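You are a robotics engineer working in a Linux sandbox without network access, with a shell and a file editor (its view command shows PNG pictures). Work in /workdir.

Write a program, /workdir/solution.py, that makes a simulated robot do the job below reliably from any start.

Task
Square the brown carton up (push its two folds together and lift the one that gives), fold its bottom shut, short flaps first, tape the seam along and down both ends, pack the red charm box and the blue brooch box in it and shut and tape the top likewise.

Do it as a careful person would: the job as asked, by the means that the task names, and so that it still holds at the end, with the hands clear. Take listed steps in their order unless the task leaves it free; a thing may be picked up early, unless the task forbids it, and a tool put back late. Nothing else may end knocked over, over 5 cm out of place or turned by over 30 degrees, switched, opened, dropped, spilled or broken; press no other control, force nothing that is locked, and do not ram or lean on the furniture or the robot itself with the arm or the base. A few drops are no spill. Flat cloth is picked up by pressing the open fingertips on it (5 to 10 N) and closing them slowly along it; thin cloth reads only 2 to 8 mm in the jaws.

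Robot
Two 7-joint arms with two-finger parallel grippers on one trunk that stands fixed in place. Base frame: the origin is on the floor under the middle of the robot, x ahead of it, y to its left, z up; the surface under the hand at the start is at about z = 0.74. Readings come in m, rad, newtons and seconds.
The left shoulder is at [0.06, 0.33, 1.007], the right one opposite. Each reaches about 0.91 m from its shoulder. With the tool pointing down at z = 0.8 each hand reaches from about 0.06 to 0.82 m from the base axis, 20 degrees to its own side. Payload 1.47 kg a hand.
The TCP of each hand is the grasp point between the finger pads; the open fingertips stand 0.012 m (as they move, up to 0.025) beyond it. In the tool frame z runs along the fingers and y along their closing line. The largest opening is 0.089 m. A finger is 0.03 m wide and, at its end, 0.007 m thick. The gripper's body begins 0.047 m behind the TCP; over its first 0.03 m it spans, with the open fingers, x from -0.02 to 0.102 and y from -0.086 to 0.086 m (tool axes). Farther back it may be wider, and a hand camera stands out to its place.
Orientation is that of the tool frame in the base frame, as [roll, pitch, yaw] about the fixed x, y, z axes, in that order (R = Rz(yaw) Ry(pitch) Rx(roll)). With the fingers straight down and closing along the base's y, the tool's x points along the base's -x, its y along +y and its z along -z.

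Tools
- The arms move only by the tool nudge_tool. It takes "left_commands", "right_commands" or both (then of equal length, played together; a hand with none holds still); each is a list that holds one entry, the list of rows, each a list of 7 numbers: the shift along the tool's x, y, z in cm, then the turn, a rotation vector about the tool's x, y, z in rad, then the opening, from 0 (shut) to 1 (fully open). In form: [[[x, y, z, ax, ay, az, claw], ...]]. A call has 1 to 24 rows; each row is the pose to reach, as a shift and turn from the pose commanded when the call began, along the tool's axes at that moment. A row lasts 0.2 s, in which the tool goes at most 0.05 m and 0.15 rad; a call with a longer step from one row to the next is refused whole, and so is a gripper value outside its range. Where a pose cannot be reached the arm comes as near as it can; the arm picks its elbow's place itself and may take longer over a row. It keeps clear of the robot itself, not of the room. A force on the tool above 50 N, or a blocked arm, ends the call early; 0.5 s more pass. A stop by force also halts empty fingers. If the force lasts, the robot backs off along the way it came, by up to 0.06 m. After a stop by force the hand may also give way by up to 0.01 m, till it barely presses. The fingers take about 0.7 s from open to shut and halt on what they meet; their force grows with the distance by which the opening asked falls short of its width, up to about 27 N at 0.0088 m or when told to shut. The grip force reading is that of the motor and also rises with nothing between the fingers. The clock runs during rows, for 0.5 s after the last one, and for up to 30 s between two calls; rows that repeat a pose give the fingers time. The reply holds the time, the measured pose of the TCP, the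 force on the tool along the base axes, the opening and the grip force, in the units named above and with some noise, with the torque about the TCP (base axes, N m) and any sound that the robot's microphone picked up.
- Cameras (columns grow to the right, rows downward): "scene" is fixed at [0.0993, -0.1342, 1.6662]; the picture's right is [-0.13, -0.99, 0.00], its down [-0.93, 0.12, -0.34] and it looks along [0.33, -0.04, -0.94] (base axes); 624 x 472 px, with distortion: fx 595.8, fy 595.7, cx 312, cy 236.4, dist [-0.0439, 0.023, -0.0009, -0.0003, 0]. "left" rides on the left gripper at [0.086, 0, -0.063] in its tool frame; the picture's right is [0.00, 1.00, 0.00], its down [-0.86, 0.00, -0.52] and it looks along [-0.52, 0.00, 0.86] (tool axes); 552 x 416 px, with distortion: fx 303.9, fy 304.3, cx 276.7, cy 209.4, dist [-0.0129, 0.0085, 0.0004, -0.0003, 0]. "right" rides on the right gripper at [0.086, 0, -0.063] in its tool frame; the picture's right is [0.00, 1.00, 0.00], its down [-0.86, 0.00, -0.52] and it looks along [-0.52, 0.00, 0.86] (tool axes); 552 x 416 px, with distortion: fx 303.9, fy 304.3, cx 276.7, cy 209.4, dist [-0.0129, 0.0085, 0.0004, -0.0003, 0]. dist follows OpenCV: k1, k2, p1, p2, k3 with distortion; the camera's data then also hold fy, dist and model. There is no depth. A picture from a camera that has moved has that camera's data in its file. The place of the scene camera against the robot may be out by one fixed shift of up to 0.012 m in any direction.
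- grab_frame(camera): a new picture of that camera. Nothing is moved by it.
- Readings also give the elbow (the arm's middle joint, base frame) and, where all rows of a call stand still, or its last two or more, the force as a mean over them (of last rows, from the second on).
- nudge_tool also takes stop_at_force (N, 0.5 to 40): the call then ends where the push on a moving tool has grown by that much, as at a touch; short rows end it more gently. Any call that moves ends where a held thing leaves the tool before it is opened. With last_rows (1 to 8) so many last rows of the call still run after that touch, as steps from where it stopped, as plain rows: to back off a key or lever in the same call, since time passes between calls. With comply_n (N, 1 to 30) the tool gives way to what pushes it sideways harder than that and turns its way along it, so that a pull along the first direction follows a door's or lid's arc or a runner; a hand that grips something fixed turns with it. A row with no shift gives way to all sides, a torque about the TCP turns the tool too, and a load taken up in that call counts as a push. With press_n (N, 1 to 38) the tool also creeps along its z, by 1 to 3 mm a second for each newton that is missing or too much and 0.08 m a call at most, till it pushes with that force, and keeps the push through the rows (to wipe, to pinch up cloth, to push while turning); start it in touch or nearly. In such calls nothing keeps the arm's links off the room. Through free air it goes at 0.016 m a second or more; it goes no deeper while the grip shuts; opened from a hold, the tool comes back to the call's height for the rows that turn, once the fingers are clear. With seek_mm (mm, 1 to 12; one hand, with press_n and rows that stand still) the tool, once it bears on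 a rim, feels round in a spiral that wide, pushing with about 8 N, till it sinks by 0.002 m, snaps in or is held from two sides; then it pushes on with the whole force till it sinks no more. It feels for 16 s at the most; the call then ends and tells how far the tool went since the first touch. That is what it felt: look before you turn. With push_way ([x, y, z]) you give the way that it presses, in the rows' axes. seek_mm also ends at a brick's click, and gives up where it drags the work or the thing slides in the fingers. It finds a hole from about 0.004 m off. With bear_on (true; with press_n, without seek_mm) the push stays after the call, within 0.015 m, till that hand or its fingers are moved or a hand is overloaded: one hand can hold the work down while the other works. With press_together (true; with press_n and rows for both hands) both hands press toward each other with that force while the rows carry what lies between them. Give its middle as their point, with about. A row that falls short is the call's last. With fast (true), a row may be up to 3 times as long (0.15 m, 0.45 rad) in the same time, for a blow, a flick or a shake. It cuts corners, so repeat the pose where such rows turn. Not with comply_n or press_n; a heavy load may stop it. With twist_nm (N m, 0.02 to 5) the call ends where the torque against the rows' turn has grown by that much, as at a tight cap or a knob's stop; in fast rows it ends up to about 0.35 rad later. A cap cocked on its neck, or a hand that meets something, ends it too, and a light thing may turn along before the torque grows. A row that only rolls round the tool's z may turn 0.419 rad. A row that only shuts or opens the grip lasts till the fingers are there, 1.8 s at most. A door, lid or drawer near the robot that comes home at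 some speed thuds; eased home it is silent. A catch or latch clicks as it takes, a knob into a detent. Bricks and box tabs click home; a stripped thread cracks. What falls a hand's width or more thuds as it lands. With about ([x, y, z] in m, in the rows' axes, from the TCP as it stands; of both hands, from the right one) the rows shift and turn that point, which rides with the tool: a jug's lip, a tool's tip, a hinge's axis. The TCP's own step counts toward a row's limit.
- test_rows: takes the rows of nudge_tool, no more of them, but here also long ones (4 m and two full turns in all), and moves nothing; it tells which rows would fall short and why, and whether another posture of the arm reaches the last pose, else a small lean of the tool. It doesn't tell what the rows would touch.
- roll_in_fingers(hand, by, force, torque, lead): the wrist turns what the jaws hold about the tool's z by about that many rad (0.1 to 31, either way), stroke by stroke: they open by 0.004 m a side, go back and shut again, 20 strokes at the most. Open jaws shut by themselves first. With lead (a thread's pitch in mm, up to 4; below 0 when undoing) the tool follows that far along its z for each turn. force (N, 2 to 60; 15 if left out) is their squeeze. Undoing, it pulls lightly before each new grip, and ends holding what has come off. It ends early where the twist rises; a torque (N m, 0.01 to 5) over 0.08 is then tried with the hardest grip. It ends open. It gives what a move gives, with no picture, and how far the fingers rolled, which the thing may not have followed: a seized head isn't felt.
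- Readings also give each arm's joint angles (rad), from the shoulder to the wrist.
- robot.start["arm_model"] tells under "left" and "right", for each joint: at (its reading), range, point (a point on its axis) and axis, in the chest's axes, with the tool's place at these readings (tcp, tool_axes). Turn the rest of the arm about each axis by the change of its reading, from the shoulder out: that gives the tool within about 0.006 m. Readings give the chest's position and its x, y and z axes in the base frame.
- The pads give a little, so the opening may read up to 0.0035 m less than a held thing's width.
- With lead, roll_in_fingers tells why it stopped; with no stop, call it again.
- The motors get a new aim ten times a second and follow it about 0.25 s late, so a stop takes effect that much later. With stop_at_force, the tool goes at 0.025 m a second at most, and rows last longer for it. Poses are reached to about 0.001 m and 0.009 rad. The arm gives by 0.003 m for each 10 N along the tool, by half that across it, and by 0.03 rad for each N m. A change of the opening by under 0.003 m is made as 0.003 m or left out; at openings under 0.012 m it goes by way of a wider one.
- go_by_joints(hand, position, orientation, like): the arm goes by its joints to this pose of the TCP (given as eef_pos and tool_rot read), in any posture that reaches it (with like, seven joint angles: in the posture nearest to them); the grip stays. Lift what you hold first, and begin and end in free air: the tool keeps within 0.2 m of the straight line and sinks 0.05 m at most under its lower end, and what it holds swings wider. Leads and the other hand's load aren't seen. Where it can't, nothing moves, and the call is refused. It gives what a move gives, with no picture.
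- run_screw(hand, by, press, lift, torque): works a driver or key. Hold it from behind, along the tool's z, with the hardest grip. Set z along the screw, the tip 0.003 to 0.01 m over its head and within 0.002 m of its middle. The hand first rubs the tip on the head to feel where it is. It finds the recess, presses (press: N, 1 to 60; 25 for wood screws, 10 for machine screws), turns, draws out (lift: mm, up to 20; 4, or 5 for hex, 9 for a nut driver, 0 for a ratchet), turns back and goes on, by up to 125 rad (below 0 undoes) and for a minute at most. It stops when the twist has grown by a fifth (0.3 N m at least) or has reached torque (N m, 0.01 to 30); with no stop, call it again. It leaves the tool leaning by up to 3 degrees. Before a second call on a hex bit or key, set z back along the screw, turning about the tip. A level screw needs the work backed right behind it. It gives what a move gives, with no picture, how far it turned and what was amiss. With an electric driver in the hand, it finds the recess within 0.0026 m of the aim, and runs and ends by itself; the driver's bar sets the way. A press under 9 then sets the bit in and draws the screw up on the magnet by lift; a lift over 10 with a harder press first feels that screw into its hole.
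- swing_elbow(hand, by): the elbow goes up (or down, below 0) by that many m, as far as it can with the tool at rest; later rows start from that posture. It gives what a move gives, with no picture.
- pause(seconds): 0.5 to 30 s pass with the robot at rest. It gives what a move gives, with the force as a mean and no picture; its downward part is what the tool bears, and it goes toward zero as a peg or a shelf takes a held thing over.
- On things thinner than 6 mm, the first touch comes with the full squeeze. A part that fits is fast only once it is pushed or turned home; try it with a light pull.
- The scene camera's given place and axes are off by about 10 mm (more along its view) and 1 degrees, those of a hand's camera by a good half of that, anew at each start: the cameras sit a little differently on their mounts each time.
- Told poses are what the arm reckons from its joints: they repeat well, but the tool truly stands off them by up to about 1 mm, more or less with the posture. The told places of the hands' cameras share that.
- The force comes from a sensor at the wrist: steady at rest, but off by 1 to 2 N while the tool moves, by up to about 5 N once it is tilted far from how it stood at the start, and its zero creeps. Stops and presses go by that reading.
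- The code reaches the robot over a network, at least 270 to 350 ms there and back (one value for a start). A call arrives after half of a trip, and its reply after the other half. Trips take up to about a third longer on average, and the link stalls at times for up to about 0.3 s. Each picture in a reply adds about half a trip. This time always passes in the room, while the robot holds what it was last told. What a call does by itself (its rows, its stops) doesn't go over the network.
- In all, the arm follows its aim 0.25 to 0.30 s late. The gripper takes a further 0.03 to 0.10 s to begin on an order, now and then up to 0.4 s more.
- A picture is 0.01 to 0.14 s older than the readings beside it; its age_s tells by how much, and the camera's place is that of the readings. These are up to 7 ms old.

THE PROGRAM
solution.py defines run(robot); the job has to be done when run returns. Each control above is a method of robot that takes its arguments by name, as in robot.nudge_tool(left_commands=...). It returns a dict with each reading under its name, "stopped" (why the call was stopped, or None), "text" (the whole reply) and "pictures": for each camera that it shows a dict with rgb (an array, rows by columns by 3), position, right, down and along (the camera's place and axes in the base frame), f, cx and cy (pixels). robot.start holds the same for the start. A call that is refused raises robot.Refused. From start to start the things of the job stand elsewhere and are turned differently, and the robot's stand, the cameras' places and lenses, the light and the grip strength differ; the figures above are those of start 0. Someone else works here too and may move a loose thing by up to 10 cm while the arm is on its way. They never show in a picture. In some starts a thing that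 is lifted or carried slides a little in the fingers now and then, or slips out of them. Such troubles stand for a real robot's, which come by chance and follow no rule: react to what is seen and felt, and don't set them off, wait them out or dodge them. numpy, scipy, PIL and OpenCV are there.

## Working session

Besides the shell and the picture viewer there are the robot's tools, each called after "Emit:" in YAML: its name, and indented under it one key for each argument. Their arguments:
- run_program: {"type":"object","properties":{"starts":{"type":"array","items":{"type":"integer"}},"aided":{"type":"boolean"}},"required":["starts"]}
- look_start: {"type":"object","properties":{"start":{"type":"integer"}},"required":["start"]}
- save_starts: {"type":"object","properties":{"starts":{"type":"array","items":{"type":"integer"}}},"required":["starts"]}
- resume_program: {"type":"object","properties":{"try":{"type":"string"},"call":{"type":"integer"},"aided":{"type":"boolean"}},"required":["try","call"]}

Start 0 reads:
clock: 0.0
left_eef_pos: [0.3903, 0.032, 1.053]
left_tool_rot: [3.142, 0.0, 3.141]
left_wrist_force: [0.0, 0.0, 0.0]
left_moment: [0.0, 0.0, 0.0]
left_opening: 0.0888
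left_gripper_force: 0.1
left_joint angles: [0.644, -0.119, 0.086, 1.923, 0.01, 1.337, -2.416]
left_elbow: [0.0712, 0.316, 1.3039]
right_eef_pos: [0.4555, -0.4799, 0.9862]
right_tool_rot: [3.142, 0.0, -3.142]
right_wrist_force: [0.0, 0.0, 0.0]
right_moment: [0.0, 0.0, 0.0]
right_opening: 0.0888
right_gripper_force: 0.1
right_joint angles: [-1.272, -0.258, 0.838, 2.161, 0.208, 1.162, 2.608]
right_elbow: [0.0851, -0.2798, 1.2989]
chest position: [-0.0001, 0.0, 1.0071]
chest axes: [[1.0, 0.0004, 0.0], [-0.0004, 1.0, 0.0], [0.0, 0.0, 1.0]]
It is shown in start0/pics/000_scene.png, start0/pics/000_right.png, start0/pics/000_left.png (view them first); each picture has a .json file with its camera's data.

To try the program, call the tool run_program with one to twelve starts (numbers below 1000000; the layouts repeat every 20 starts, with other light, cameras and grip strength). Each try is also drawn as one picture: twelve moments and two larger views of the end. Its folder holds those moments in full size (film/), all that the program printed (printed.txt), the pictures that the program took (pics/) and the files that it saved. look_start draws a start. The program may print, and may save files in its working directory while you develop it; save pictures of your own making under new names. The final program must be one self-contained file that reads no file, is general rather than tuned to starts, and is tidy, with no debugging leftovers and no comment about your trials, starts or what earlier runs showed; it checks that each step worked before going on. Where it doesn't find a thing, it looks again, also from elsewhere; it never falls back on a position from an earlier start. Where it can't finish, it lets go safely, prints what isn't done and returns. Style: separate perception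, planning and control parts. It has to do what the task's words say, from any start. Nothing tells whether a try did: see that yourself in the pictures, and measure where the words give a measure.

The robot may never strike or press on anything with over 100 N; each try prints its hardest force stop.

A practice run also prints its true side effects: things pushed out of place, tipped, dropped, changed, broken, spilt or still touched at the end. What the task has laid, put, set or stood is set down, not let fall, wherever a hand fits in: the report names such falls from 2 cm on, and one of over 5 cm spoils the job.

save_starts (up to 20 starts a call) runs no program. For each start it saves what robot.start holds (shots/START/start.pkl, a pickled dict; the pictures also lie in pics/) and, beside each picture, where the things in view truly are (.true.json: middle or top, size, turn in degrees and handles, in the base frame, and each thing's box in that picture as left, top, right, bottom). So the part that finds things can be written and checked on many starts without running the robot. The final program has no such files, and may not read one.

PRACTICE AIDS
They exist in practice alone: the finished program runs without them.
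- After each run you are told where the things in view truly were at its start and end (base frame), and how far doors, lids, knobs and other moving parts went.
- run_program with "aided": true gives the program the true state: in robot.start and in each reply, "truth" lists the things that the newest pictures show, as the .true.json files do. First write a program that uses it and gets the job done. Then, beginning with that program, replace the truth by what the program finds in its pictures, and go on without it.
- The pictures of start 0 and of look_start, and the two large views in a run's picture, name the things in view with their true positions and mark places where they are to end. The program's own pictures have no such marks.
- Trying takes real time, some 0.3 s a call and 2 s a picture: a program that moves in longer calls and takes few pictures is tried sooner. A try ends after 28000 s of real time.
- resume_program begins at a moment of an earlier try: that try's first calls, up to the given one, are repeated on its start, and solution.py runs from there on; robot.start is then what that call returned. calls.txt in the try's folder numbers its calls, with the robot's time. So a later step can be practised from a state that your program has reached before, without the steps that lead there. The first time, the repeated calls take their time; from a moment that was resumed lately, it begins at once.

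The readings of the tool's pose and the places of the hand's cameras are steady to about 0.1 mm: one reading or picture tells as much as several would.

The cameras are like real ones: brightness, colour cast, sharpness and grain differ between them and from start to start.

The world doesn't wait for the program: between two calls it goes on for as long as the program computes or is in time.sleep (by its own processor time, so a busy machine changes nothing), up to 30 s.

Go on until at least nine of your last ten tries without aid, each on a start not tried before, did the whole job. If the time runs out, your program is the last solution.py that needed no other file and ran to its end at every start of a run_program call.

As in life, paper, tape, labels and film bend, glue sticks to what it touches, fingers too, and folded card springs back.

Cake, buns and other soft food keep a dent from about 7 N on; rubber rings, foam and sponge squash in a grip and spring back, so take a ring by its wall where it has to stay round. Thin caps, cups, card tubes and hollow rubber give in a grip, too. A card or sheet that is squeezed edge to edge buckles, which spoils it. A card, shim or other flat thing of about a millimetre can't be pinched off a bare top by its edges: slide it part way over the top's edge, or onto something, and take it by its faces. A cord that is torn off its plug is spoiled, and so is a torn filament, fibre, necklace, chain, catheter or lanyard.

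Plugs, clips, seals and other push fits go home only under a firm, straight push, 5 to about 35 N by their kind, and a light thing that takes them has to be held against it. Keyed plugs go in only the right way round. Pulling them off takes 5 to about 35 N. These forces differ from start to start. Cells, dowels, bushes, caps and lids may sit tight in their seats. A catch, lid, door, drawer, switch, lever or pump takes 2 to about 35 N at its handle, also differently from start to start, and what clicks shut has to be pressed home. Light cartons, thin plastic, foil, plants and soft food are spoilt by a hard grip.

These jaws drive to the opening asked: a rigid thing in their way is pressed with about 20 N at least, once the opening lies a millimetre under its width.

```bash
cd /workdir; ls -laR . | head -50; cat start0/pics/*.json; nproc; free -g; python3 -V; pip list 2>/dev/null
```

```text
.:
total 16
drwxr-xr-x  4 agent agent 4096 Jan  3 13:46 .
drwxr-xr-x 22 root  root  4096 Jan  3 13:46 ..
drwxr-xr-x  2 agent agent 4096 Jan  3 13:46 pics
drwxr-xr-x  3 agent agent 4096 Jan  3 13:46 start0

./pics:
total 8
drwxr-xr-x 2 agent agent 4096 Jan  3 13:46 .
drwxr-xr-x 4 agent agent 4096 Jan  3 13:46 ..

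./start0:
total 12
drwxr-xr-x 3 agent agent 4096 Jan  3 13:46 .
drwxr-xr-x 4 agent agent 4096 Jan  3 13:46 ..
drwxr-xr-x 2 agent agent 4096 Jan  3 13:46 pics

./start0/pics:
total 1152
drwxr-xr-x 2 agent agent   4096 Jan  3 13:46 .
drwxr-xr-x 3 agent agent   4096 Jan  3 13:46 ..
-rw-r--r-- 1 agent agent    273 Jan  1  1970 000_left.json
-rw-r--r-- 1 agent agent 383808 Jan  1  1970 000_left.png
-rw-r--r-- 1 agent agent    276 Jan  1  1970 000_right.json
-rw-r--r-- 1 agent agent 296423 Jan  1  1970 000_right.png
-rw-r--r-- 1 agent agent    277 Jan  1  1970 000_scene.json
-rw-r--r-- 1 agent agent 472884 Jan  1  1970 000_scene.png
{"position": [0.3052, 0.0323, 1.1161], "right": [-0.0018, 1.0, -0.0001], "down": [0.8566, 0.0015, 0.516], "along": [0.516, 0.0008, -0.8566], "f": 303.9, "cx": 276.7, "cy": 209.4, "fy": 304.3, "dist": [-0.0129, 0.0085, 0.0004, -0.0003, 0], "model": "radial", "age_s": 0.068}{"position": [0.3692, -0.4798, 1.0492], "right": [-0.0014, 1.0, -0.0005], "down": [0.8563, 0.0015, 0.5165], "along": [0.5165, 0.0003, -0.8563], "f": 303.9, "cx": 276.7, "cy": 209.4, "fy": 304.3, "dist": [-0.0129, 0.0085, 0.0004, -0.0003, 0], "model": "radial", "age_s": 0.083}{"position": [0.0993, -0.1342, 1.6662], "right": [-0.1264, -0.992, 0.0], "down": [-0.9343, 0.1191, -0.336], "along": [0.3333, -0.0425, -0.9419], "f": 595.8, "cx": 312.0, "cy": 236.4, "fy": 595.7, "dist": [-0.0439, 0.023, -0.0009, -0.0003, 0], "model": "radial", "age_s": 0.079}2
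               total        used        free      shared  buff/cache   available
Mem:               3           0           3           0           0           3
Swap:              0           0           0
Python 3.13.15
```

View /workdir/start0/pics/000_scene.png

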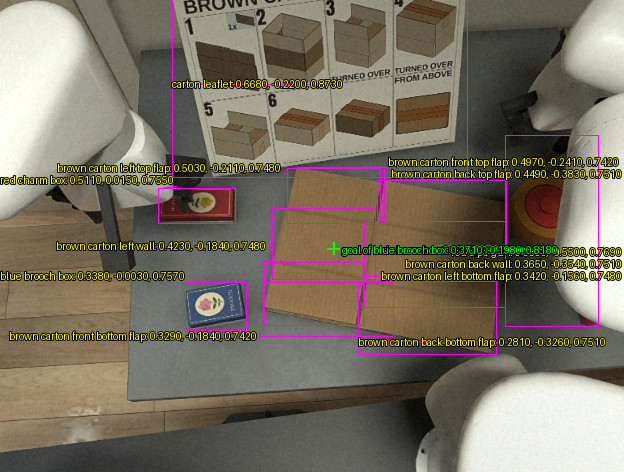

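View /workdir/start0/pics/000_left.png

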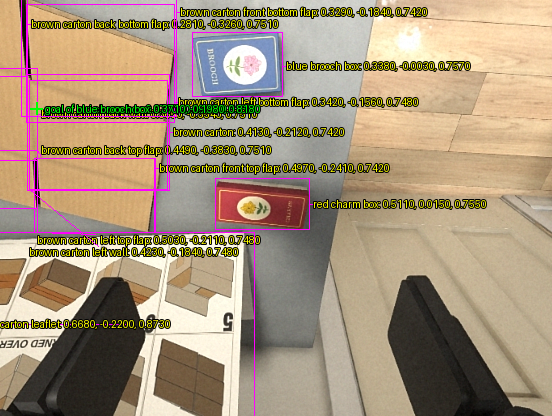

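View /workdir/start0/pics/000_right.png

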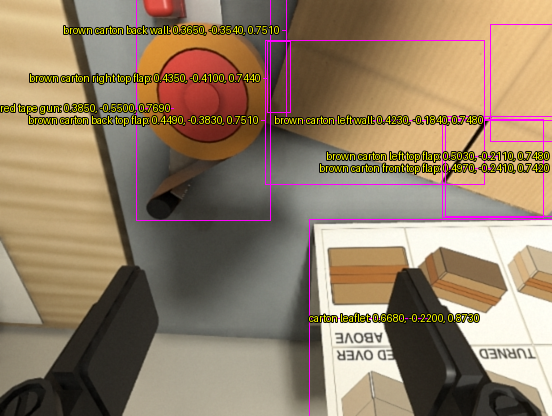

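Emit:
save_starts:
  starts: [0,1,2,3,4,5,6,7,8,9,10,11,12,13,14,15,16,17,18,19]

```text
shots/0: start.pkl, pics/000_scene.true.json, pics/000_right.true.json, pics/000_left.true.json
shots/1: start.pkl, pics/000_scene.true.json, pics/000_right.true.json, pics/000_left.true.json
shots/2: start.pkl, pics/000_scene.true.json, pics/000_right.true.json, pics/000_left.true.json
shots/3: start.pkl, pics/000_scene.true.json, pics/000_right.true.json, pics/000_left.true.json
shots/4: start.pkl, pics/000_scene.true.json, pics/000_right.true.json, pics/000_left.true.json
shots/5: start.pkl, pics/000_scene.true.json, pics/000_right.true.json, pics/000_left.true.json
shots/6: start.pkl, pics/000_scene.true.json, pics/000_right.true.json, pics/000_left.true.json
shots/7: start.pkl, pics/000_scene.true.json, pics/000_right.true.json, pics/000_left.true.json
shots/8: start.pkl, pics/000_scene.true.json, pics/000_right.true.json, pics/000_left.true.json
shots/9: start.pkl, pics/000_scene.true.json, pics/000_right.true.json, pics/000_left.true.json
shots/10: start.pkl, pics/000_scene.true.json, pics/000_right.true.json, pics/000_left.true.json
shots/11: start.pkl, pics/000_scene.true.json, pics/000_right.true.json, pics/000_left.true.json
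shots/12: start.pkl, pics/000_scene.true.json, pics/000_right.true.json, pics/000_left.true.json
shots/13: start.pkl, pics/000_scene.true.json, pics/000_right.true.json, pics/000_left.true.json
shots/14: start.pkl, pics/000_scene.true.json, pics/000_right.true.json, pics/000_left.true.json
shots/15: start.pkl, pics/000_scene.true.json, pics/000_right.true.json, pics/000_left.true.json
shots/16: start.pkl, pics/000_scene.true.json, pics/000_right.true.json, pics/000_left.true.json
shots/17: start.pkl, pics/000_scene.true.json, pics/000_right.true.json, pics/000_left.true.json
shots/18: start.pkl, pics/000_scene.true.json, pics/000_right.true.json, pics/000_left.true.json
shots/19: start.pkl, pics/000_scene.true.json, pics/000_right.true.json, pics/000_left.true.json
```

```bash
cd /workdir; ls -R shots/0; for f in shots/0/pics/*.true.json; do echo $f; python3 -m json.tool --compact $f; done; python3 -c "
import pickle
s=pickle.load(open('shots/0/start.pkl','rb'))
for k,v in s.items():
    if k=='pictures':
        for c,p in v.items(): print(c,{a:(b.shape if a=='rgb' else b) for a,b in p.items()})
    else: print(k,':',v)
"; python3 -c "
import numpy,scipy,cv2,PIL
print(numpy.__version__,scipy.__version__,cv2.__version__,PIL.__version__)
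"; python3 -c "import matplotlib" ; python3 -c "import mujoco"; which gcc g++
```

```text
shots/0:
pics
start.pkl

shots/0/pics:
000_left.json
000_left.png
000_left.true.json
000_right.json
000_right.png
000_right.true.json
000_scene.json
000_scene.png
000_scene.true.json
shots/0/pics/000_left.true.json
{"time_s":0.0,"things":[{"name":"brown carton","centre":[0.413,-0.212,0.742],"size":[0.21,0.101,0.004],"yaw":-109.0,"tilt":0,"foot_top_z":[0.74,0.743],"box":[27,74,169,190]},{"name":"red charm box","centre":[0.511,0.015,0.755],"size":[0.052,0.12,0.03],"yaw":173.0,"tilt":0,"foot_top_z":[0.74,0.77],"box":[215,178,309,229]},{"name":"brown carton inside","top":[0.371,-0.198,0.818],"size":[0.198,0.138],"yaw":-109.0},{"name":"blue brooch box","centre":[0.338,-0.003,0.757],"size":[0.055,0.085,0.034],"yaw":3.0,"tilt":0,"foot_top_z":[0.74,0.774],"box":[192,32,282,96]},{"name":"red tape gun","centre":[0.385,-0.55,0.769],"size":[0.307,0.125,0.058],"yaw":1.0,"tilt":0,"foot_top_z":[0.74,0.798],"handles":[[0.292,-0.57,0.769]]},{"name":"brown carton right top flap","centre":[0.435,-0.41,0.744],"handles":[[0.463,-0.42,0.744]],"moves":"turns","axis":[-0.32,-0.95,0.03],"pivot":[0.399,-0.398,0.744],"now":-0.0,"shut_open":[90.0,0.0]},{"name":"brown carton back top flap","centre":[0.449,-0.383,0.751],"handles":[[0.477,-0.392,0.751]],"moves":"turns","axis":[0.32,0.95,0.0],"pivot":[0.413,-0.371,0.751],"now":0.0,"shut_open":[90.0,0.0],"box":[-1,150,37,208]},{"name":"brown carton back wall","centre":[0.365,-0.354,0.751],"moves":"turns","axis":[-0.95,0.32,0.0],"pivot":[0.331,-0.454,0.749],"now":178.0,"shut_open":[90.0,0.0],"box":[-2,68,37,160]},{"name":"brown carton back bottom flap","centre":[0.281,-0.326,0.751],"handles":[[0.241,-0.348,0.751]],"moves":"turns","axis":[-0.32,-0.95,0.0],"pivot":[0.317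,-0.338,0.751],"now":0.0,"shut_open":[90.0,0.0],"box":[-2,-1,27,76]},{"name":"brown carton front top flap","centre":[0.497,-0.241,0.742],"handles":[[0.525,-0.251,0.742]],"moves":"turns","axis":[-0.32,-0.95,0.0],"pivot":[0.461,-0.229,0.742],"now":0.0,"shut_open":[90.0,0.0],"box":[34,158,155,232]},{"name":"brown carton left bottom flap","centre":[0.342,-0.156,0.748],"handles":[[0.306,-0.17,0.749]],"moves":"turns","axis":[-0.32,-0.95,0.03],"pivot":[0.378,-0.169,0.748],"now":0.0,"shut_open":[90.0,0.0],"box":[26,4,174,122]},{"name":"brown carton left top flap","centre":[0.503,-0.211,0.748],"handles":[[0.531,-0.221,0.748]],"moves":"turns","axis":[0.32,0.95,-0.03],"pivot":[0.467,-0.199,0.748],"now":0.0,"shut_open":[90.0,0.0],"box":[37,158,154,232]},{"name":"carton leaflet","centre":[0.668,-0.22,0.873],"size":[0.42,0.193,0.265],"yaw":-88.0,"tilt":0,"foot_top_z":[0.74,1.005],"box":[-2,232,254,421]},{"name":"brown carton left wall","centre":[0.423,-0.184,0.748],"moves":"turns","axis":[-0.95,0.32,0.0],"pivot":[0.398,-0.255,0.749],"now":2.0,"shut_open":[90.0,0.0],"box":[29,80,167,189]},{"name":"brown carton front bottom flap","centre":[0.329,-0.184,0.742],"handles":[[0.312,-0.142,0.742]],"moves":"turns","axis":[0.32,0.95,0.0],"pivot":[0.365,-0.196,0.742],"now":0.0,"shut_open":[90.0,0.0],"box":[21,-1,176,116]}]}
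shots/0/pics/000_right.true.json
{"time_s":0.0,"things":[{"name":"brown carton","centre":[0.413,-0.212,0.742],"size":[0.21,0.101,0.004],"yaw":-109.0,"tilt":0,"foot_top_z":[0.74,0.743]},{"name":"red charm box","centre":[0.511,0.015,0.755],"size":[0.052,0.12,0.03],"yaw":173.0,"tilt":0,"foot_top_z":[0.74,0.77]},{"name":"brown carton inside","top":[0.371,-0.198,0.818],"size":[0.198,0.138],"yaw":-109.0},{"name":"blue brooch box","centre":[0.338,-0.003,0.757],"size":[0.055,0.085,0.034],"yaw":3.0,"tilt":0,"foot_top_z":[0.74,0.774]},{"name":"red tape gun","centre":[0.385,-0.55,0.769],"size":[0.307,0.125,0.058],"yaw":1.0,"tilt":0,"foot_top_z":[0.74,0.798],"handles":[[0.292,-0.57,0.769]],"box":[136,-1,270,220]},{"name":"brown carton right top flap","centre":[0.435,-0.41,0.744],"handles":[[0.463,-0.42,0.744]],"moves":"turns","axis":[-0.32,-0.95,0.03],"pivot":[0.399,-0.398,0.744],"now":-0.0,"shut_open":[90.0,0.0],"box":[267,41,290,112]},{"name":"brown carton back top flap","centre":[0.449,-0.383,0.751],"handles":[[0.477,-0.392,0.751]],"moves":"turns","axis":[0.32,0.95,0.0],"pivot":[0.413,-0.371,0.751],"now":0.0,"shut_open":[90.0,0.0],"box":[265,40,484,184]},{"name":"brown carton back wall","centre":[0.365,-0.354,0.751],"moves":"turns","axis":[-0.95,0.32,0.0],"pivot":[0.331,-0.454,0.749],"now":178.0,"shut_open":[90.0,0.0],"box":[286,-1,555,120]},{"name":"brown carton back bottom flap","centre":[0.281,-0.326,0.751],"handles":[[0.241,-0.348,0.751]],"moves":"turns","axis":[-0.32,-0.95,0.0],"pivot":[0.317,-0.338,0.751],"now":0.0,"shut_open":[90.0,0.0]},{"name":"brown carton front top flap","centre":[0.497,-0.241,0.742],"handles":[[0.525,-0.251,0.742]],"moves":"turns","axis":[-0.32,-0.95,0.0],"pivot":[0.461,-0.229,0.742],"now":0.0,"shut_open":[90.0,0.0],"box":[442,119,543,217]},{"name":"brown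 carton left bottom flap","centre":[0.342,-0.156,0.748],"handles":[[0.306,-0.17,0.749]],"moves":"turns","axis":[-0.32,-0.95,0.03],"pivot":[0.378,-0.169,0.748],"now":0.0,"shut_open":[90.0,0.0]},{"name":"brown carton left top flap","centre":[0.503,-0.211,0.748],"handles":[[0.531,-0.221,0.748]],"moves":"turns","axis":[0.32,0.95,-0.03],"pivot":[0.467,-0.199,0.748],"now":0.0,"shut_open":[90.0,0.0],"box":[445,116,554,216]},{"name":"carton leaflet","centre":[0.668,-0.22,0.873],"size":[0.42,0.193,0.265],"yaw":-88.0,"tilt":0,"foot_top_z":[0.74,1.005],"box":[309,219,555,420]},{"name":"brown carton left wall","centre":[0.423,-0.184,0.748],"moves":"turns","axis":[-0.95,0.32,0.0],"pivot":[0.398,-0.255,0.749],"now":2.0,"shut_open":[90.0,0.0],"box":[490,24,555,141]},{"name":"brown carton front bottom flap","centre":[0.329,-0.184,0.742],"handles":[[0.312,-0.142,0.742]],"moves":"turns","axis":[0.32,0.95,0.0],"pivot":[0.365,-0.196,0.742],"now":0.0,"shut_open":[90.0,0.0]}]}
shots/0/pics/000_scene.true.json
{"time_s":0.0,"things":[{"name":"brown carton","centre":[0.413,-0.212,0.742],"size":[0.21,0.101,0.004],"yaw":-109.0,"tilt":0,"foot_top_z":[0.74,0.743]},{"name":"red charm box","centre":[0.511,0.015,0.755],"size":[0.052,0.12,0.03],"yaw":173.0,"tilt":0,"foot_top_z":[0.74,0.77],"box":[158,188,235,223]},{"name":"brown carton inside","top":[0.371,-0.198,0.818],"size":[0.198,0.138],"yaw":-109.0},{"name":"blue brooch box","centre":[0.338,-0.003,0.757],"size":[0.055,0.085,0.034],"yaw":3.0,"tilt":0,"foot_top_z":[0.74,0.774],"box":[185,282,246,330]},{"name":"red tape gun","centre":[0.385,-0.55,0.769],"size":[0.307,0.125,0.058],"yaw":1.0,"tilt":0,"foot_top_z":[0.74,0.798],"handles":[[0.292,-0.57,0.769]],"box":[505,135,598,326]},{"name":"brown carton right top flap","centre":[0.435,-0.41,0.744],"handles":[[0.463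,-0.42,0.744]],"moves":"turns","axis":[-0.32,-0.95,0.03],"pivot":[0.399,-0.398,0.744],"now":-0.0,"shut_open":[90.0,0.0]},{"name":"brown carton back top flap","centre":[0.449,-0.383,0.751],"handles":[[0.477,-0.392,0.751]],"moves":"turns","axis":[0.32,0.95,0.0],"pivot":[0.413,-0.371,0.751],"now":0.0,"shut_open":[90.0,0.0],"box":[377,180,506,245]},{"name":"brown carton back wall","centre":[0.365,-0.354,0.751],"moves":"turns","axis":[-0.95,0.32,0.0],"pivot":[0.331,-0.454,0.749],"now":178.0,"shut_open":[90.0,0.0],"box":[364,221,505,307]},{"name":"brown carton back bottom flap","centre":[0.281,-0.326,0.751],"handles":[[0.241,-0.348,0.751]],"moves":"turns","axis":[-0.32,-0.95,0.0],"pivot":[0.317,-0.338,0.751],"now":0.0,"shut_open":[90.0,0.0],"box":[358,281,496,354]},{"name":"brown carton front top flap","centre":[0.497,-0.241,0.742],"handles":[[0.525,-0.251,0.742]],"moves":"turns","axis":[-0.32,-0.95,0.0],"pivot":[0.461,-0.229,0.742],"now":0.0,"shut_open":[90.0,0.0],"box":[297,167,384,223]},{"name":"brown carton left bottom flap","centre":[0.342,-0.156,0.748],"handles":[[0.306,-0.17,0.749]],"moves":"turns","axis":[-0.32,-0.95,0.03],"pivot":[0.378,-0.169,0.748],"now":0.0,"shut_open":[90.0,0.0],"box":[264,262,363,325]},{"name":"brown carton left top flap","centre":[0.503,-0.211,0.748],"handles":[[0.531,-0.221,0.748]],"moves":"turns","axis":[0.32,0.95,-0.03],"pivot":[0.467,-0.199,0.748],"now":0.0,"shut_open":[90.0,0.0],"box":[287,168,380,223]},{"name":"carton leaflet","centre":[0.668,-0.22,0.873],"size":[0.42,0.193,0.265],"yaw":-88.0,"tilt":0,"foot_top_z":[0.74,1.005],"box":[172,-3,467,177]},{"name":"brown carton left wall","centre":[0.423,-0.184,0.748],"moves":"turns","axis":[-0.95,0.32,0.0],"pivot":[0.398,-0.255,0.749],"now":2.0,"shut_open":[90.0,0.0],"box":[272,208,375,279]},{"name":"brown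 carton front bottom flap","centre":[0.329,-0.184,0.742],"handles":[[0.312,-0.142,0.742]],"moves":"turns","axis":[0.32,0.95,0.0],"pivot":[0.365,-0.196,0.742],"now":0.0,"shut_open":[90.0,0.0],"box":[263,282,393,336]}]}
stopped : None
text : clock: 0.0
left_eef_pos: [0.3903, 0.032, 1.053]
left_tool_rot: [3.142, 0.0, 3.141]
left_wrist_force: [0.0, 0.0, 0.0]
left_moment: [0.0, 0.0, 0.0]
left_opening: 0.0888
left_gripper_force: 0.1
left_joint angles: [0.644, -0.119, 0.086, 1.923, 0.01, 1.337, -2.416]
left_elbow: [0.0712, 0.316, 1.3039]
right_eef_pos: [0.4555, -0.4799, 0.9862]
right_tool_rot: [3.142, 0.0, -3.142]
right_wrist_force: [0.0, 0.0, 0.0]
right_moment: [0.0, 0.0, 0.0]
right_opening: 0.0888
right_gripper_force: 0.1
right_joint angles: [-1.272, -0.258, 0.838, 2.161, 0.208, 1.162, 2.608]
right_elbow: [0.0851, -0.2798, 1.2989]
chest position: [-0.0001, 0.0, 1.0071]
chest axes: [[1.0, 0.0004, 0.0], [-0.0004, 1.0, 0.0], [0.0, 0.0, 1.0]]
clock : 0.0
left_eef_pos : [0.3903, 0.032, 1.053]
left_tool_rot : [3.142, 0.0, 3.141]
left_wrist_force : [0.0, 0.0, 0.0]
left_moment : [0.0, 0.0, 0.0]
left_opening : 0.0888
left_gripper_force : 0.1
left_joint angles : [0.644, -0.119, 0.086, 1.923, 0.01, 1.337, -2.416]
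left_elbow : [0.0712, 0.316, 1.3039]
right_eef_pos : [0.4555, -0.4799, 0.9862]
right_tool_rot : [3.142, 0.0, -3.142]
right_wrist_force : [0.0, 0.0, 0.0]
right_moment : [0.0, 0.0, 0.0]
right_opening : 0.0888
right_gripper_force : 0.1
right_joint angles : [-1.272, -0.258, 0.838, 2.161, 0.208, 1.162, 2.608]
right_elbow : [0.0851, -0.2798, 1.2989]
chest position : [-0.0001, 0.0, 1.0071]
chest axes : [[1.0, 0.0004, 0.0], [-0.0004, 1.0, 0.0], [0.0, 0.0, 1.0]]
scene {'position': array([ 0.0993, -0.1342,  1.6662]), 'right': array([-0.1264, -0.992 ,  0.    ]), 'down': array([-0.9343,  0.1191, -0.336 ]), 'along': array([ 0.3333, -0.0425, -0.9419]), 'f': 595.8, 'cx': 312.0, 'cy': 236.4, 'fy': 595.7, 'dist': array([-0.0439,  0.023 , -0.0009, -0.0003,  0.    ]), 'model': 'radial', 'age_s': 0.079, 'rgb': (472, 624, 3)}
right {'position': array([ 0.3692, -0.4798,  1.0492]), 'right': array([-1.4e-03,  1.0e+00, -5.0e-04]), 'down': array([0.8563, 0.0015, 0.5165]), 'along': array([ 5.165e-01,  3.000e-04, -8.563e-01]), 'f': 303.9, 'cx': 276.7, 'cy': 209.4, 'fy': 304.3, 'dist': array([-0.0129,  0.0085,  0.0004, -0.0003,  0.    ]), 'model': 'radial', 'age_s': 0.083, 'rgb': (416, 552, 3)}
left {'position': array([0.3052, 0.0323, 1.1161]), 'right': array([-1.8e-03,  1.0e+00, -1.0e-04]), 'down': array([0.8566, 0.0015, 0.516 ]), 'along': array([ 5.160e-01,  8.000e-04, -8.566e-01]), 'f': 303.9, 'cx': 276.7, 'cy': 209.4, 'fy': 304.3, 'dist': array([-0.0129,  0.0085,  0.0004, -0.0003,  0.    ]), 'model': 'radial', 'age_s': 0.068, 'rgb': (416, 552, 3)}
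arm_model : {'left': {'at': [0.64368, -0.11798, 0.085, 1.92283, 0.0103, 1.33622, -2.41571], 'range': [[-3.05433, 3.05433], [-2.02458, 2.05949], [-3.05433, 3.05433], [-0.05236, 3.15905], [-3.05433, 3.05433], [-1.65806, 3.10669], [-3.05433, 3.05433]], 'point': [[0.06, 0.33, 0.0], [0.06, 0.33, 0.0], [0.0324, 0.3507, 0.291], [0.0713, 0.3159, 0.2971], [0.3334, 0.0823, 0.2929], [0.3334, 0.0823, 0.2929], [0.3903, 0.0319, 0.1959]], 'axis': [[0.0, 0.0, -1.0], [0.6001, 0.7999, 0.0], [0.0941, -0.0706, -0.9931], [0.6654, 0.7464, 0.01], [-0.7275, 0.6455, 0.2323], [0.6637, 0.748, 0.0], [-0.0001, 0.0, 1.0]], 'slides': [False, False, False, False, False, False, False], 'tcp': [0.3903, 0.0319, 0.0461], 'tool_axes': [[-1.0, -0.0001, -0.0001], [-0.0001, 1.0, 0.0], [0.0001, 0.0, -1.0]]}, 'right': {'at': [-1.27304, -0.25761, 0.83846, 2.16142, 0.20822, 1.16169, 2.60682], 'range': [[-3.05433, 3.05433], [-2.02458, 2.05949], [-3.05433, 3.05433], [-0.05236, 3.15905], [-3.05433, 3.05433], [-1.65806, 3.10669], [-3.05433, 3.05433]], 'point': [[0.06, -0.33, 0.0], [0.06, -0.33, 0.0], [0.0381, -0.2586, 0.2833], [0.0854, -0.2796, 0.2923], [0.3899, -0.4414, 0.2259], [0.3899, -0.4414, 0.2259], [0.4554, -0.4802, 0.1289]], 'axis': [[0.0, 0.0, 1.0], [0.956, 0.2934, 0.0], [-0.0747, 0.2435, 0.967], [0.4282, 0.8836, -0.1894], [0.7896, -0.4678, -0.3971], [0.5098, 0.8603, 0.0003], [0.0008, -0.0002, -1.0]], 'slides': [False, False, False, False, False, False, False], 'tcp': [0.4555, -0.4802, -0.0209], 'tool_axes': [[-1.0, 0.0002, -0.0009], [0.0002, 1.0, -0.0002], [0.0008, -0.0002, -1.0]]}}
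2.3.5 1.16.1 4.12.0 12.3.0Traceback (most recent call last):
  File "<string>", line 1, in <module>
    import matplotlib
ModuleNotFoundError: No module named 'matplotlib'
which: no gcc in (/usr/local/sbin:/usr/local/bin:/usr/sbin:/usr/bin:/sbin:/bin)
which: no g++ in (/usr/local/sbin:/usr/local/bin:/usr/sbin:/usr/bin:/sbin:/bin)
```

View /workdir/shots/0/pics/000_scene.png

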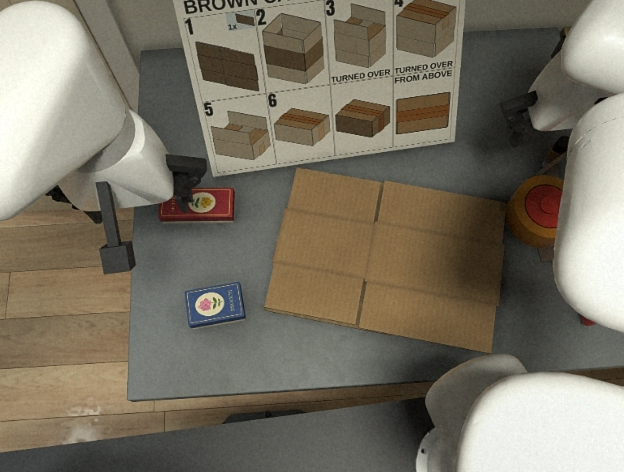

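```bash
cd /workdir; python3 -c "import mujoco; print(mujoco.__version__)"; mkdir -p dev view; cat > dev/sheet.py <<'E'
import cv2,sys,numpy as np
def sheet(files,out,cols,scale=1.0,labels=None):
    ims=[]
    for i,f in enumerate(files):
        im=cv2.imread(f) if isinstance(f,str) else f
        im=cv2.resize(im,None,fx=scale,fy=scale,interpolation=cv2.INTER_AREA if scale<1 else cv2.INTER_CUBIC)
        cv2.putText(im,str(labels[i]) if labels else str(i),(5,20),cv2.FONT_HERSHEY_SIMPLEX,0.6,(0,255,255),2)
        ims.append(im)
    h=max(i.shape[0] for i in ims);w=max(i.shape[1] for i in ims)
    rows=(len(ims)+cols-1)//cols
    S=np.zeros((h*rows,w*cols,3),np.uint8)
    for i,im in enumerate(ims):
        r,c=divmod(i,cols);S[r*h:r*h+im.shape[0],c*w:c*w+im.shape[1]]=im
    cv2.imwrite(out,S)
if __name__=='__main__':
    import os
    sheet(sys.argv[4:],sys.argv[1],int(sys.argv[2]),float(sys.argv[3]),[os.path.basename(f)[:-4] for f in sys.argv[4:]])
E
python3 -c "
import sys;sys.path.insert(0,'dev')
from sheet import sheet
sheet([f'shots/{i}/pics/000_scene.png' for i in range(20)],'view/all.png',5,0.62)
"
python3 - <<'E'
import json,pickle
for i in range(20):
    T={}
    for c in ('scene','left','right'):
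        for t in json.load(open(f'shots/{i}/pics/000_{c}.true.json'))['things']: T[t['name']]=t
    s=pickle.load(open(f'shots/{i}/start.pkl','rb'))
    print(i,'L',s['left_eef_pos'],'R',s['right_eef_pos'],'chest',s['chest position'], 'cam',s['pictures']['scene']['position'])
    for n,t in T.items():
        if 'flap' in n or 'wall' in n: continue
        print('    ',n,t.get('centre',t.get('top')),t['size'],t['yaw'],t.get('foot_top_z'),t.get('handles',''))
E
```

```text
3.10.0
0 L [0.3903, 0.032, 1.053] R [0.4555, -0.4799, 0.9862] chest [-0.0001, 0.0, 1.0071] cam [ 0.0993 -0.1342  1.6662]
     brown carton [0.413, -0.212, 0.742] [0.21, 0.101, 0.004] -109.0 [0.74, 0.743] 
     red charm box [0.511, 0.015, 0.755] [0.052, 0.12, 0.03] 173.0 [0.74, 0.77] 
     brown carton inside [0.371, -0.198, 0.818] [0.198, 0.138] -109.0 None 
     blue brooch box [0.338, -0.003, 0.757] [0.055, 0.085, 0.034] 3.0 [0.74, 0.774] 
     red tape gun [0.385, -0.55, 0.769] [0.307, 0.125, 0.058] 1.0 [0.74, 0.798] [[0.292, -0.57, 0.769]]
     carton leaflet [0.668, -0.22, 0.873] [0.42, 0.193, 0.265] -88.0 [0.74, 1.005] 
1 L [0.4344, 0.1604, 1.045] R [0.4991, -0.2185, 1.0] chest [-0.0, 0.0002, 1.007] cam [ 0.3226 -0.5773  1.4937]
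     brown carton [0.572, -0.11, 0.742] [0.21, 0.101, 0.004] -91.0 [0.74, 0.743] 
     red charm box [0.637, 0.117, 0.755] [0.052, 0.12, 0.03] 106.0 [0.74, 0.77] 
     brown carton inside [0.528, -0.11, 0.818] [0.198, 0.138] -91.0 None 
     blue brooch box [0.495, 0.1, 0.757] [0.055, 0.085, 0.034] -98.0 [0.74, 0.774] 
     red tape gun [0.656, -0.5, 0.769] [0.307, 0.125, 0.058] 12.0 [0.74, 0.798] [[0.568, -0.536, 0.769]]
2 L [0.4434, 0.1321, 0.98] R [0.4451, -0.2955, 1.0187] chest [0.0, 0.0001, 1.0068] cam [0.0637 0.1234 1.9946]
     brown carton [0.363, -0.117, 0.742] [0.21, 0.101, 0.004] -71.0 [0.74, 0.743] 
     red charm box [0.615, 0.036, 0.755] [0.052, 0.12, 0.03] 85.0 [0.74, 0.77] 
     brown carton inside [0.321, -0.131, 0.818] [0.198, 0.138] -71.0 None 
     blue brooch box [0.484, 0.072, 0.757] [0.055, 0.085, 0.034] -131.0 [0.74, 0.774] 
     red tape gun [0.389, -0.503, 0.769] [0.307, 0.125, 0.058] -1.0 [0.74, 0.798] [[0.295, -0.519, 0.769]]
     carton leaflet [0.713, -0.245, 0.873] [0.42, 0.193, 0.265] -94.0 [0.74, 1.005] 
3 L [0.4336, 0.1608, 1.0486] R [0.4453, -0.2952, 1.0005] chest [-0.0, 0.0, 1.007] cam [ 0.4026 -0.0782  1.718 ]
     brown carton [0.545, -0.128, 0.742] [0.21, 0.101, 0.004] -96.0 [0.74, 0.743] 
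     red charm box [0.623, 0.004, 0.755] [0.052, 0.12, 0.03] -94.0 [0.74, 0.77] 
     brown carton inside [0.501, -0.124, 0.818] [0.198, 0.138] -96.0 None 
     blue brooch box [0.608, 0.129, 0.757] [0.055, 0.085, 0.034] 67.0 [0.74, 0.774] 
     red tape gun [0.543, -0.492, 0.769] [0.307, 0.125, 0.058] -1.0 [0.74, 0.798] [[0.449, -0.509, 0.769]]
4 L [0.4149, 0.205, 1.03] R [0.4773, -0.2075, 0.9965] chest [-0.0001, -0.0, 1.0071] cam [0.3271 0.16   1.6811]
     brown carton [0.495, -0.067, 0.742] [0.21, 0.101, 0.004] 13.0 [0.74, 0.743] 
     red charm box [0.659, 0.211, 0.755] [0.052, 0.12, 0.03] -99.0 [0.74, 0.77] 
     brown carton inside [0.505, -0.111, 0.818] [0.198, 0.138] 13.0 None 
     blue brooch box [0.507, 0.159, 0.757] [0.055, 0.085, 0.034] -141.0 [0.74, 0.774] 
     red tape gun [0.591, -0.352, 0.769] [0.307, 0.125, 0.058] 9.0 [0.74, 0.798] [[0.501, -0.384, 0.769]]
     carton leaflet [0.861, -0.051, 0.873] [0.42, 0.193, 0.265] -84.0 [0.74, 1.005] 
5 L [0.4611, 0.2695, 0.9865] R [0.441, -0.1399, 1.0054] chest [0.0, -0.0002, 1.007] cam [0.2396 0.0936 1.6901]
     brown carton [0.524, 0.029, 0.742] [0.21, 0.101, 0.004] -59.0 [0.74, 0.743] 
     red charm box [0.627, 0.24, 0.755] [0.052, 0.12, 0.03] 77.0 [0.74, 0.77] 
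     brown carton inside [0.486, 0.006, 0.818] [0.198, 0.138] -59.0 None 
     blue brooch box [0.431, 0.202, 0.757] [0.055, 0.085, 0.034] -111.0 [0.74, 0.774] 
     red tape gun [0.563, -0.372, 0.769] [0.307, 0.125, 0.058] 6.0 [0.74, 0.798] [[0.471, -0.399, 0.769]]
6 L [0.4189, 0.196, 1.0375] R [0.4377, -0.1504, 0.9929] chest [0.0, -0.0, 1.0069] cam [0.1802 0.066  1.6607]
     brown carton [0.494, -0.018, 0.742] [0.21, 0.101, 0.004] -98.0 [0.74, 0.743] 
     red charm box [0.604, 0.224, 0.755] [0.052, 0.12, 0.03] 6.0 [0.74, 0.77] 
     brown carton inside [0.45, -0.012, 0.818] [0.198, 0.138] -98.0 None 
     blue brooch box [0.35, 0.183, 0.757] [0.055, 0.085, 0.034] -128.0 [0.74, 0.774] 
     red tape gun [0.499, -0.37, 0.769] [0.307, 0.125, 0.058] 9.0 [0.74, 0.798] [[0.409, -0.402, 0.769]]
     carton leaflet [0.784, -0.069, 0.873] [0.42, 0.193, 0.265] -86.0 [0.74, 1.005] 
7 L [0.4386, 0.1472, 1.022] R [0.3651, -0.1409, 1.0776] chest [0.0, -0.0, 1.007] cam [ 0.2997 -0.1304  1.6956]
     brown carton [0.53, -0.108, 0.742] [0.21, 0.101, 0.004] -94.0 [0.74, 0.743] 
     red charm box [0.533, 0.141, 0.755] [0.052, 0.12, 0.03] 62.0 [0.74, 0.77] 
     brown carton inside [0.486, -0.104, 0.818] [0.198, 0.138] -94.0 None 
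     blue brooch box [0.403, 0.087, 0.757] [0.055, 0.085, 0.034] 12.0 [0.74, 0.774] 
8 L [0.408, 0.2181, 1.0252] R [0.4566, -0.0762, 1.0297] chest [-0.0001, -0.0, 1.0069] cam [0.2526 0.092  1.6898]
     brown carton [0.466, -0.007, 0.742] [0.21, 0.101, 0.004] -120.0 [0.74, 0.743] 
     red charm box [0.63, 0.189, 0.755] [0.052, 0.12, 0.03] -105.0 [0.74, 0.77] 
     brown carton inside [0.428, 0.016, 0.818] [0.198, 0.138] -120.0 None 
     blue brooch box [0.429, 0.218, 0.757] [0.055, 0.085, 0.034] -57.0 [0.74, 0.774] 
     carton leaflet [0.754, -0.138, 0.873] [0.42, 0.193, 0.265] -90.0 [0.74, 1.005] 
     red tape gun [0.451, -0.38, 0.769] [0.307, 0.125, 0.058] 4.0 [0.74, 0.798] [[0.359, -0.404, 0.769]]
9 L [0.4428, 0.1332, 0.9862] R [0.3943, -0.2421, 1.0636] chest [0.0, -0.0002, 1.0071] cam [ 0.2812 -0.12    1.7008]
     brown carton [0.436, -0.104, 0.742] [0.21, 0.101, 0.004] -100.0 [0.74, 0.743] 
     red charm box [0.484, 0.108, 0.755] [0.052, 0.12, 0.03] -163.0 [0.74, 0.77] 
     brown carton inside [0.392, -0.096, 0.818] [0.198, 0.138] -100.0 None 
     blue brooch box [0.372, 0.112, 0.757] [0.055, 0.085, 0.034] 60.0 [0.74, 0.774] 
     red tape gun [0.502, -0.469, 0.769] [0.307, 0.125, 0.058] 12.0 [0.74, 0.798] [[0.414, -0.505, 0.769]]
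     carton leaflet [0.764, -0.152, 0.873] [0.42, 0.193, 0.265] -83.0 [0.74, 1.005] 
10 L [0.4395, 0.1451, 1.0302] R [0.4363, -0.2226, 1.0274] chest [0.0, -0.0001, 1.0071] cam [ 0.1833 -0.0647  2.0249]
     brown carton [0.574, -0.146, 0.742] [0.21, 0.101, 0.004] -86.0 [0.74, 0.743] 
     red charm box [0.607, 0.099, 0.755] [0.052, 0.12, 0.03] -118.0 [0.74, 0.77] 
     brown carton inside [0.53, -0.149, 0.818] [0.198, 0.138] -86.0 None 
     blue brooch box [0.48, 0.111, 0.757] [0.055, 0.085, 0.034] -8.0 [0.74, 0.774] 
     red tape gun [0.559, -0.473, 0.769] [0.307, 0.125, 0.058] 6.0 [0.74, 0.798] [[0.468, -0.5, 0.769]]
     carton leaflet [0.821, -0.101, 0.873] [0.42, 0.193, 0.265] -91.0 [0.74, 1.005] 
11 L [0.3964, 0.2389, 1.0569] R [0.4464, -0.1201, 1.032] chest [-0.0, 0.0003, 1.0072] cam [0.3351 0.0206 1.7135]
     brown carton [0.494, 0.012, 0.742] [0.21, 0.101, 0.004] -84.0 [0.74, 0.743] 
     red charm box [0.572, 0.202, 0.755] [0.052, 0.12, 0.03] -132.0 [0.74, 0.77] 
     brown carton inside [0.45, 0.007, 0.818] [0.198, 0.138] -84.0 None 
     blue brooch box [0.422, 0.249, 0.757] [0.055, 0.085, 0.034] -45.0 [0.74, 0.774] 
     red tape gun [0.566, -0.346, 0.769] [0.307, 0.125, 0.058] 11.0 [0.74, 0.798] [[0.477, -0.381, 0.769]]
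     carton leaflet [0.839, -0.028, 0.873] [0.42, 0.193, 0.265] -84.0 [0.74, 1.005] 
12 L [0.4505, 0.1067, 0.9961] R [0.4421, -0.2997, 0.9834] chest [-0.0, 0.0001, 1.007] cam [ 0.2601 -0.0826  1.6946]
     brown carton [0.522, -0.129, 0.742] [0.21, 0.101, 0.004] -114.0 [0.74, 0.743] 
     red charm box [0.547, 0.11, 0.755] [0.052, 0.12, 0.03] 18.0 [0.74, 0.77] 
     brown carton inside [0.481, -0.111, 0.818] [0.198, 0.138] -114.0 None 
     blue brooch box [0.37, 0.041, 0.757] [0.055, 0.085, 0.034] 8.0 [0.74, 0.774] 
     red tape gun [0.454, -0.466, 0.769] [0.307, 0.125, 0.058] -1.0 [0.74, 0.798] [[0.36, -0.482, 0.769]]
     carton leaflet [0.76, -0.229, 0.873] [0.42, 0.193, 0.265] -97.0 [0.74, 1.005] 
13 L [0.4856, 0.115, 1.0017] R [0.4261, -0.2844, 1.0221] chest [0.0001, 0.0, 1.007] cam [ 0.1796 -0.0613  1.6762]
     brown carton [0.456, -0.121, 0.742] [0.21, 0.101, 0.004] -80.0 [0.74, 0.743] 
     red charm box [0.556, 0.121, 0.755] [0.052, 0.12, 0.03] 121.0 [0.74, 0.77] 
     brown carton inside [0.412, -0.129, 0.818] [0.198, 0.138] -80.0 None 
     blue brooch box [0.359, 0.096, 0.757] [0.055, 0.085, 0.034] 169.0 [0.74, 0.774] 
     red tape gun [0.468, -0.461, 0.769] [0.307, 0.125, 0.058] 3.0 [0.74, 0.798] [[0.376, -0.483, 0.769]]
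     carton leaflet [0.752, -0.096, 0.873] [0.42, 0.193, 0.265] -88.0 [0.74, 1.005] 
14 L [0.408, 0.2182, 1.0528] R [0.4364, -0.1535, 0.9883] chest [-0.0002, -0.0001, 1.0071] cam [ 0.2407 -0.0671  1.6632]
     brown carton [0.512, -0.006, 0.742] [0.21, 0.101, 0.004] -107.0 [0.74, 0.743] 
     red charm box [0.601, 0.223, 0.755] [0.052, 0.12, 0.03] -121.0 [0.74, 0.77] 
     brown carton inside [0.469, 0.007, 0.818] [0.198, 0.138] -107.0 None 
     blue brooch box [0.453, 0.224, 0.757] [0.055, 0.085, 0.034] 80.0 [0.74, 0.774] 
     red tape gun [0.529, -0.354, 0.769] [0.307, 0.125, 0.058] 7.0 [0.74, 0.798] [[0.438, -0.382, 0.769]]
     carton leaflet [0.805, -0.022, 0.873] [0.42, 0.193, 0.265] -90.0 [0.74, 1.005] 
15 L [0.4575, 0.0698, 1.0125] R [0.4168, -0.2577, 1.0583] chest [-0.0, -0.0001, 1.007] cam [0.2292 0.0578 1.6322]
     brown carton [0.447, -0.182, 0.742] [0.21, 0.101, 0.004] -95.0 [0.74, 0.743] 
     red charm box [0.649, 0.037, 0.755] [0.052, 0.12, 0.03] -127.0 [0.74, 0.77] 
     brown carton inside [0.403, -0.179, 0.818] [0.198, 0.138] -95.0 None 
     blue brooch box [0.405, 0.05, 0.757] [0.055, 0.085, 0.034] 0.0 [0.74, 0.774] 
     carton leaflet [0.757, -0.269, 0.873] [0.42, 0.193, 0.265] -91.0 [0.74, 1.005] 
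     red tape gun [0.463, -0.548, 0.769] [0.307, 0.125, 0.058] 4.0 [0.74, 0.798] [[0.371, -0.572, 0.769]]
16 L [0.4341, 0.1606, 1.073] R [0.3881, -0.2523, 1.0534] chest [0.0001, 0.0, 1.0069] cam [ 0.3064 -0.0073  1.6687]
     brown carton [0.481, -0.127, 0.742] [0.21, 0.101, 0.004] -79.0 [0.74, 0.743] 
     red charm box [0.568, 0.12, 0.755] [0.052, 0.12, 0.03] -103.0 [0.74, 0.77] 
     brown carton inside [0.438, -0.136, 0.818] [0.198, 0.138] -79.0 None 
     blue brooch box [0.411, 0.075, 0.757] [0.055, 0.085, 0.034] -149.0 [0.74, 0.774] 
     red tape gun [0.533, -0.453, 0.769] [0.307, 0.125, 0.058] 5.0 [0.74, 0.798] [[0.442, -0.479, 0.769]]
17 L [0.4195, 0.1963, 1.0665] R [0.4402, -0.1419, 1.0038] chest [0.0001, -0.0002, 1.007] cam [ 0.1833 -0.0139  1.6671]
     brown carton [0.419, -0.04, 0.742] [0.21, 0.101, 0.004] -88.0 [0.74, 0.743] 
     red charm box [0.576, 0.195, 0.755] [0.052, 0.12, 0.03] -24.0 [0.74, 0.77] 
     brown carton inside [0.374, -0.041, 0.818] [0.198, 0.138] -88.0 None 
     blue brooch box [0.42, 0.144, 0.757] [0.055, 0.085, 0.034] 123.0 [0.74, 0.774] 
     red tape gun [0.503, -0.403, 0.769] [0.307, 0.125, 0.058] 0.0 [0.74, 0.798] [[0.41, -0.421, 0.769]]
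     carton leaflet [0.8, -0.066, 0.873] [0.42, 0.193, 0.265] -93.0 [0.74, 1.005] 
18 L [0.4305, 0.1697, 1.0] R [0.4612, -0.1922, 1.0486] chest [-0.0001, 0.0, 1.0071] cam [0.3242 0.1046 1.6561]
     brown carton [0.56, -0.093, 0.742] [0.21, 0.101, 0.004] -97.0 [0.74, 0.743] 
     red charm box [0.704, 0.07, 0.755] [0.052, 0.12, 0.03] 66.0 [0.74, 0.77] 
     brown carton inside [0.516, -0.088, 0.818] [0.198, 0.138] -97.0 None 
     blue brooch box [0.557, 0.104, 0.757] [0.055, 0.085, 0.034] -14.0 [0.74, 0.774] 
     red tape gun [0.55, -0.457, 0.769] [0.307, 0.125, 0.058] -2.0 [0.74, 0.798] [[0.456, -0.472, 0.769]]
19 L [0.49, 0.0911, 1.0739] R [0.4195, -0.3316, 1.0153] chest [0.0001, -0.0, 1.007] cam [ 0.2905 -0.111   1.6896]
     brown carton [0.44, -0.206, 0.742] [0.21, 0.101, 0.004] -83.0 [0.74, 0.743] 
     red charm box [0.503, 0.003, 0.755] [0.052, 0.12, 0.03] 86.0 [0.74, 0.77] 
     brown carton inside [0.395, -0.211, 0.818] [0.198, 0.138] -83.0 None 
     blue brooch box [0.375, 0.026, 0.757] [0.055, 0.085, 0.034] 56.0 [0.74, 0.774] 
     red tape gun [0.446, -0.53, 0.769] [0.307, 0.125, 0.058] -1.0 [0.74, 0.798] [[0.352, -0.546, 0.769]]
     carton leaflet [0.767, -0.267, 0.873] [0.42, 0.193, 0.265] -98.0 [0.74, 1.005] 
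```

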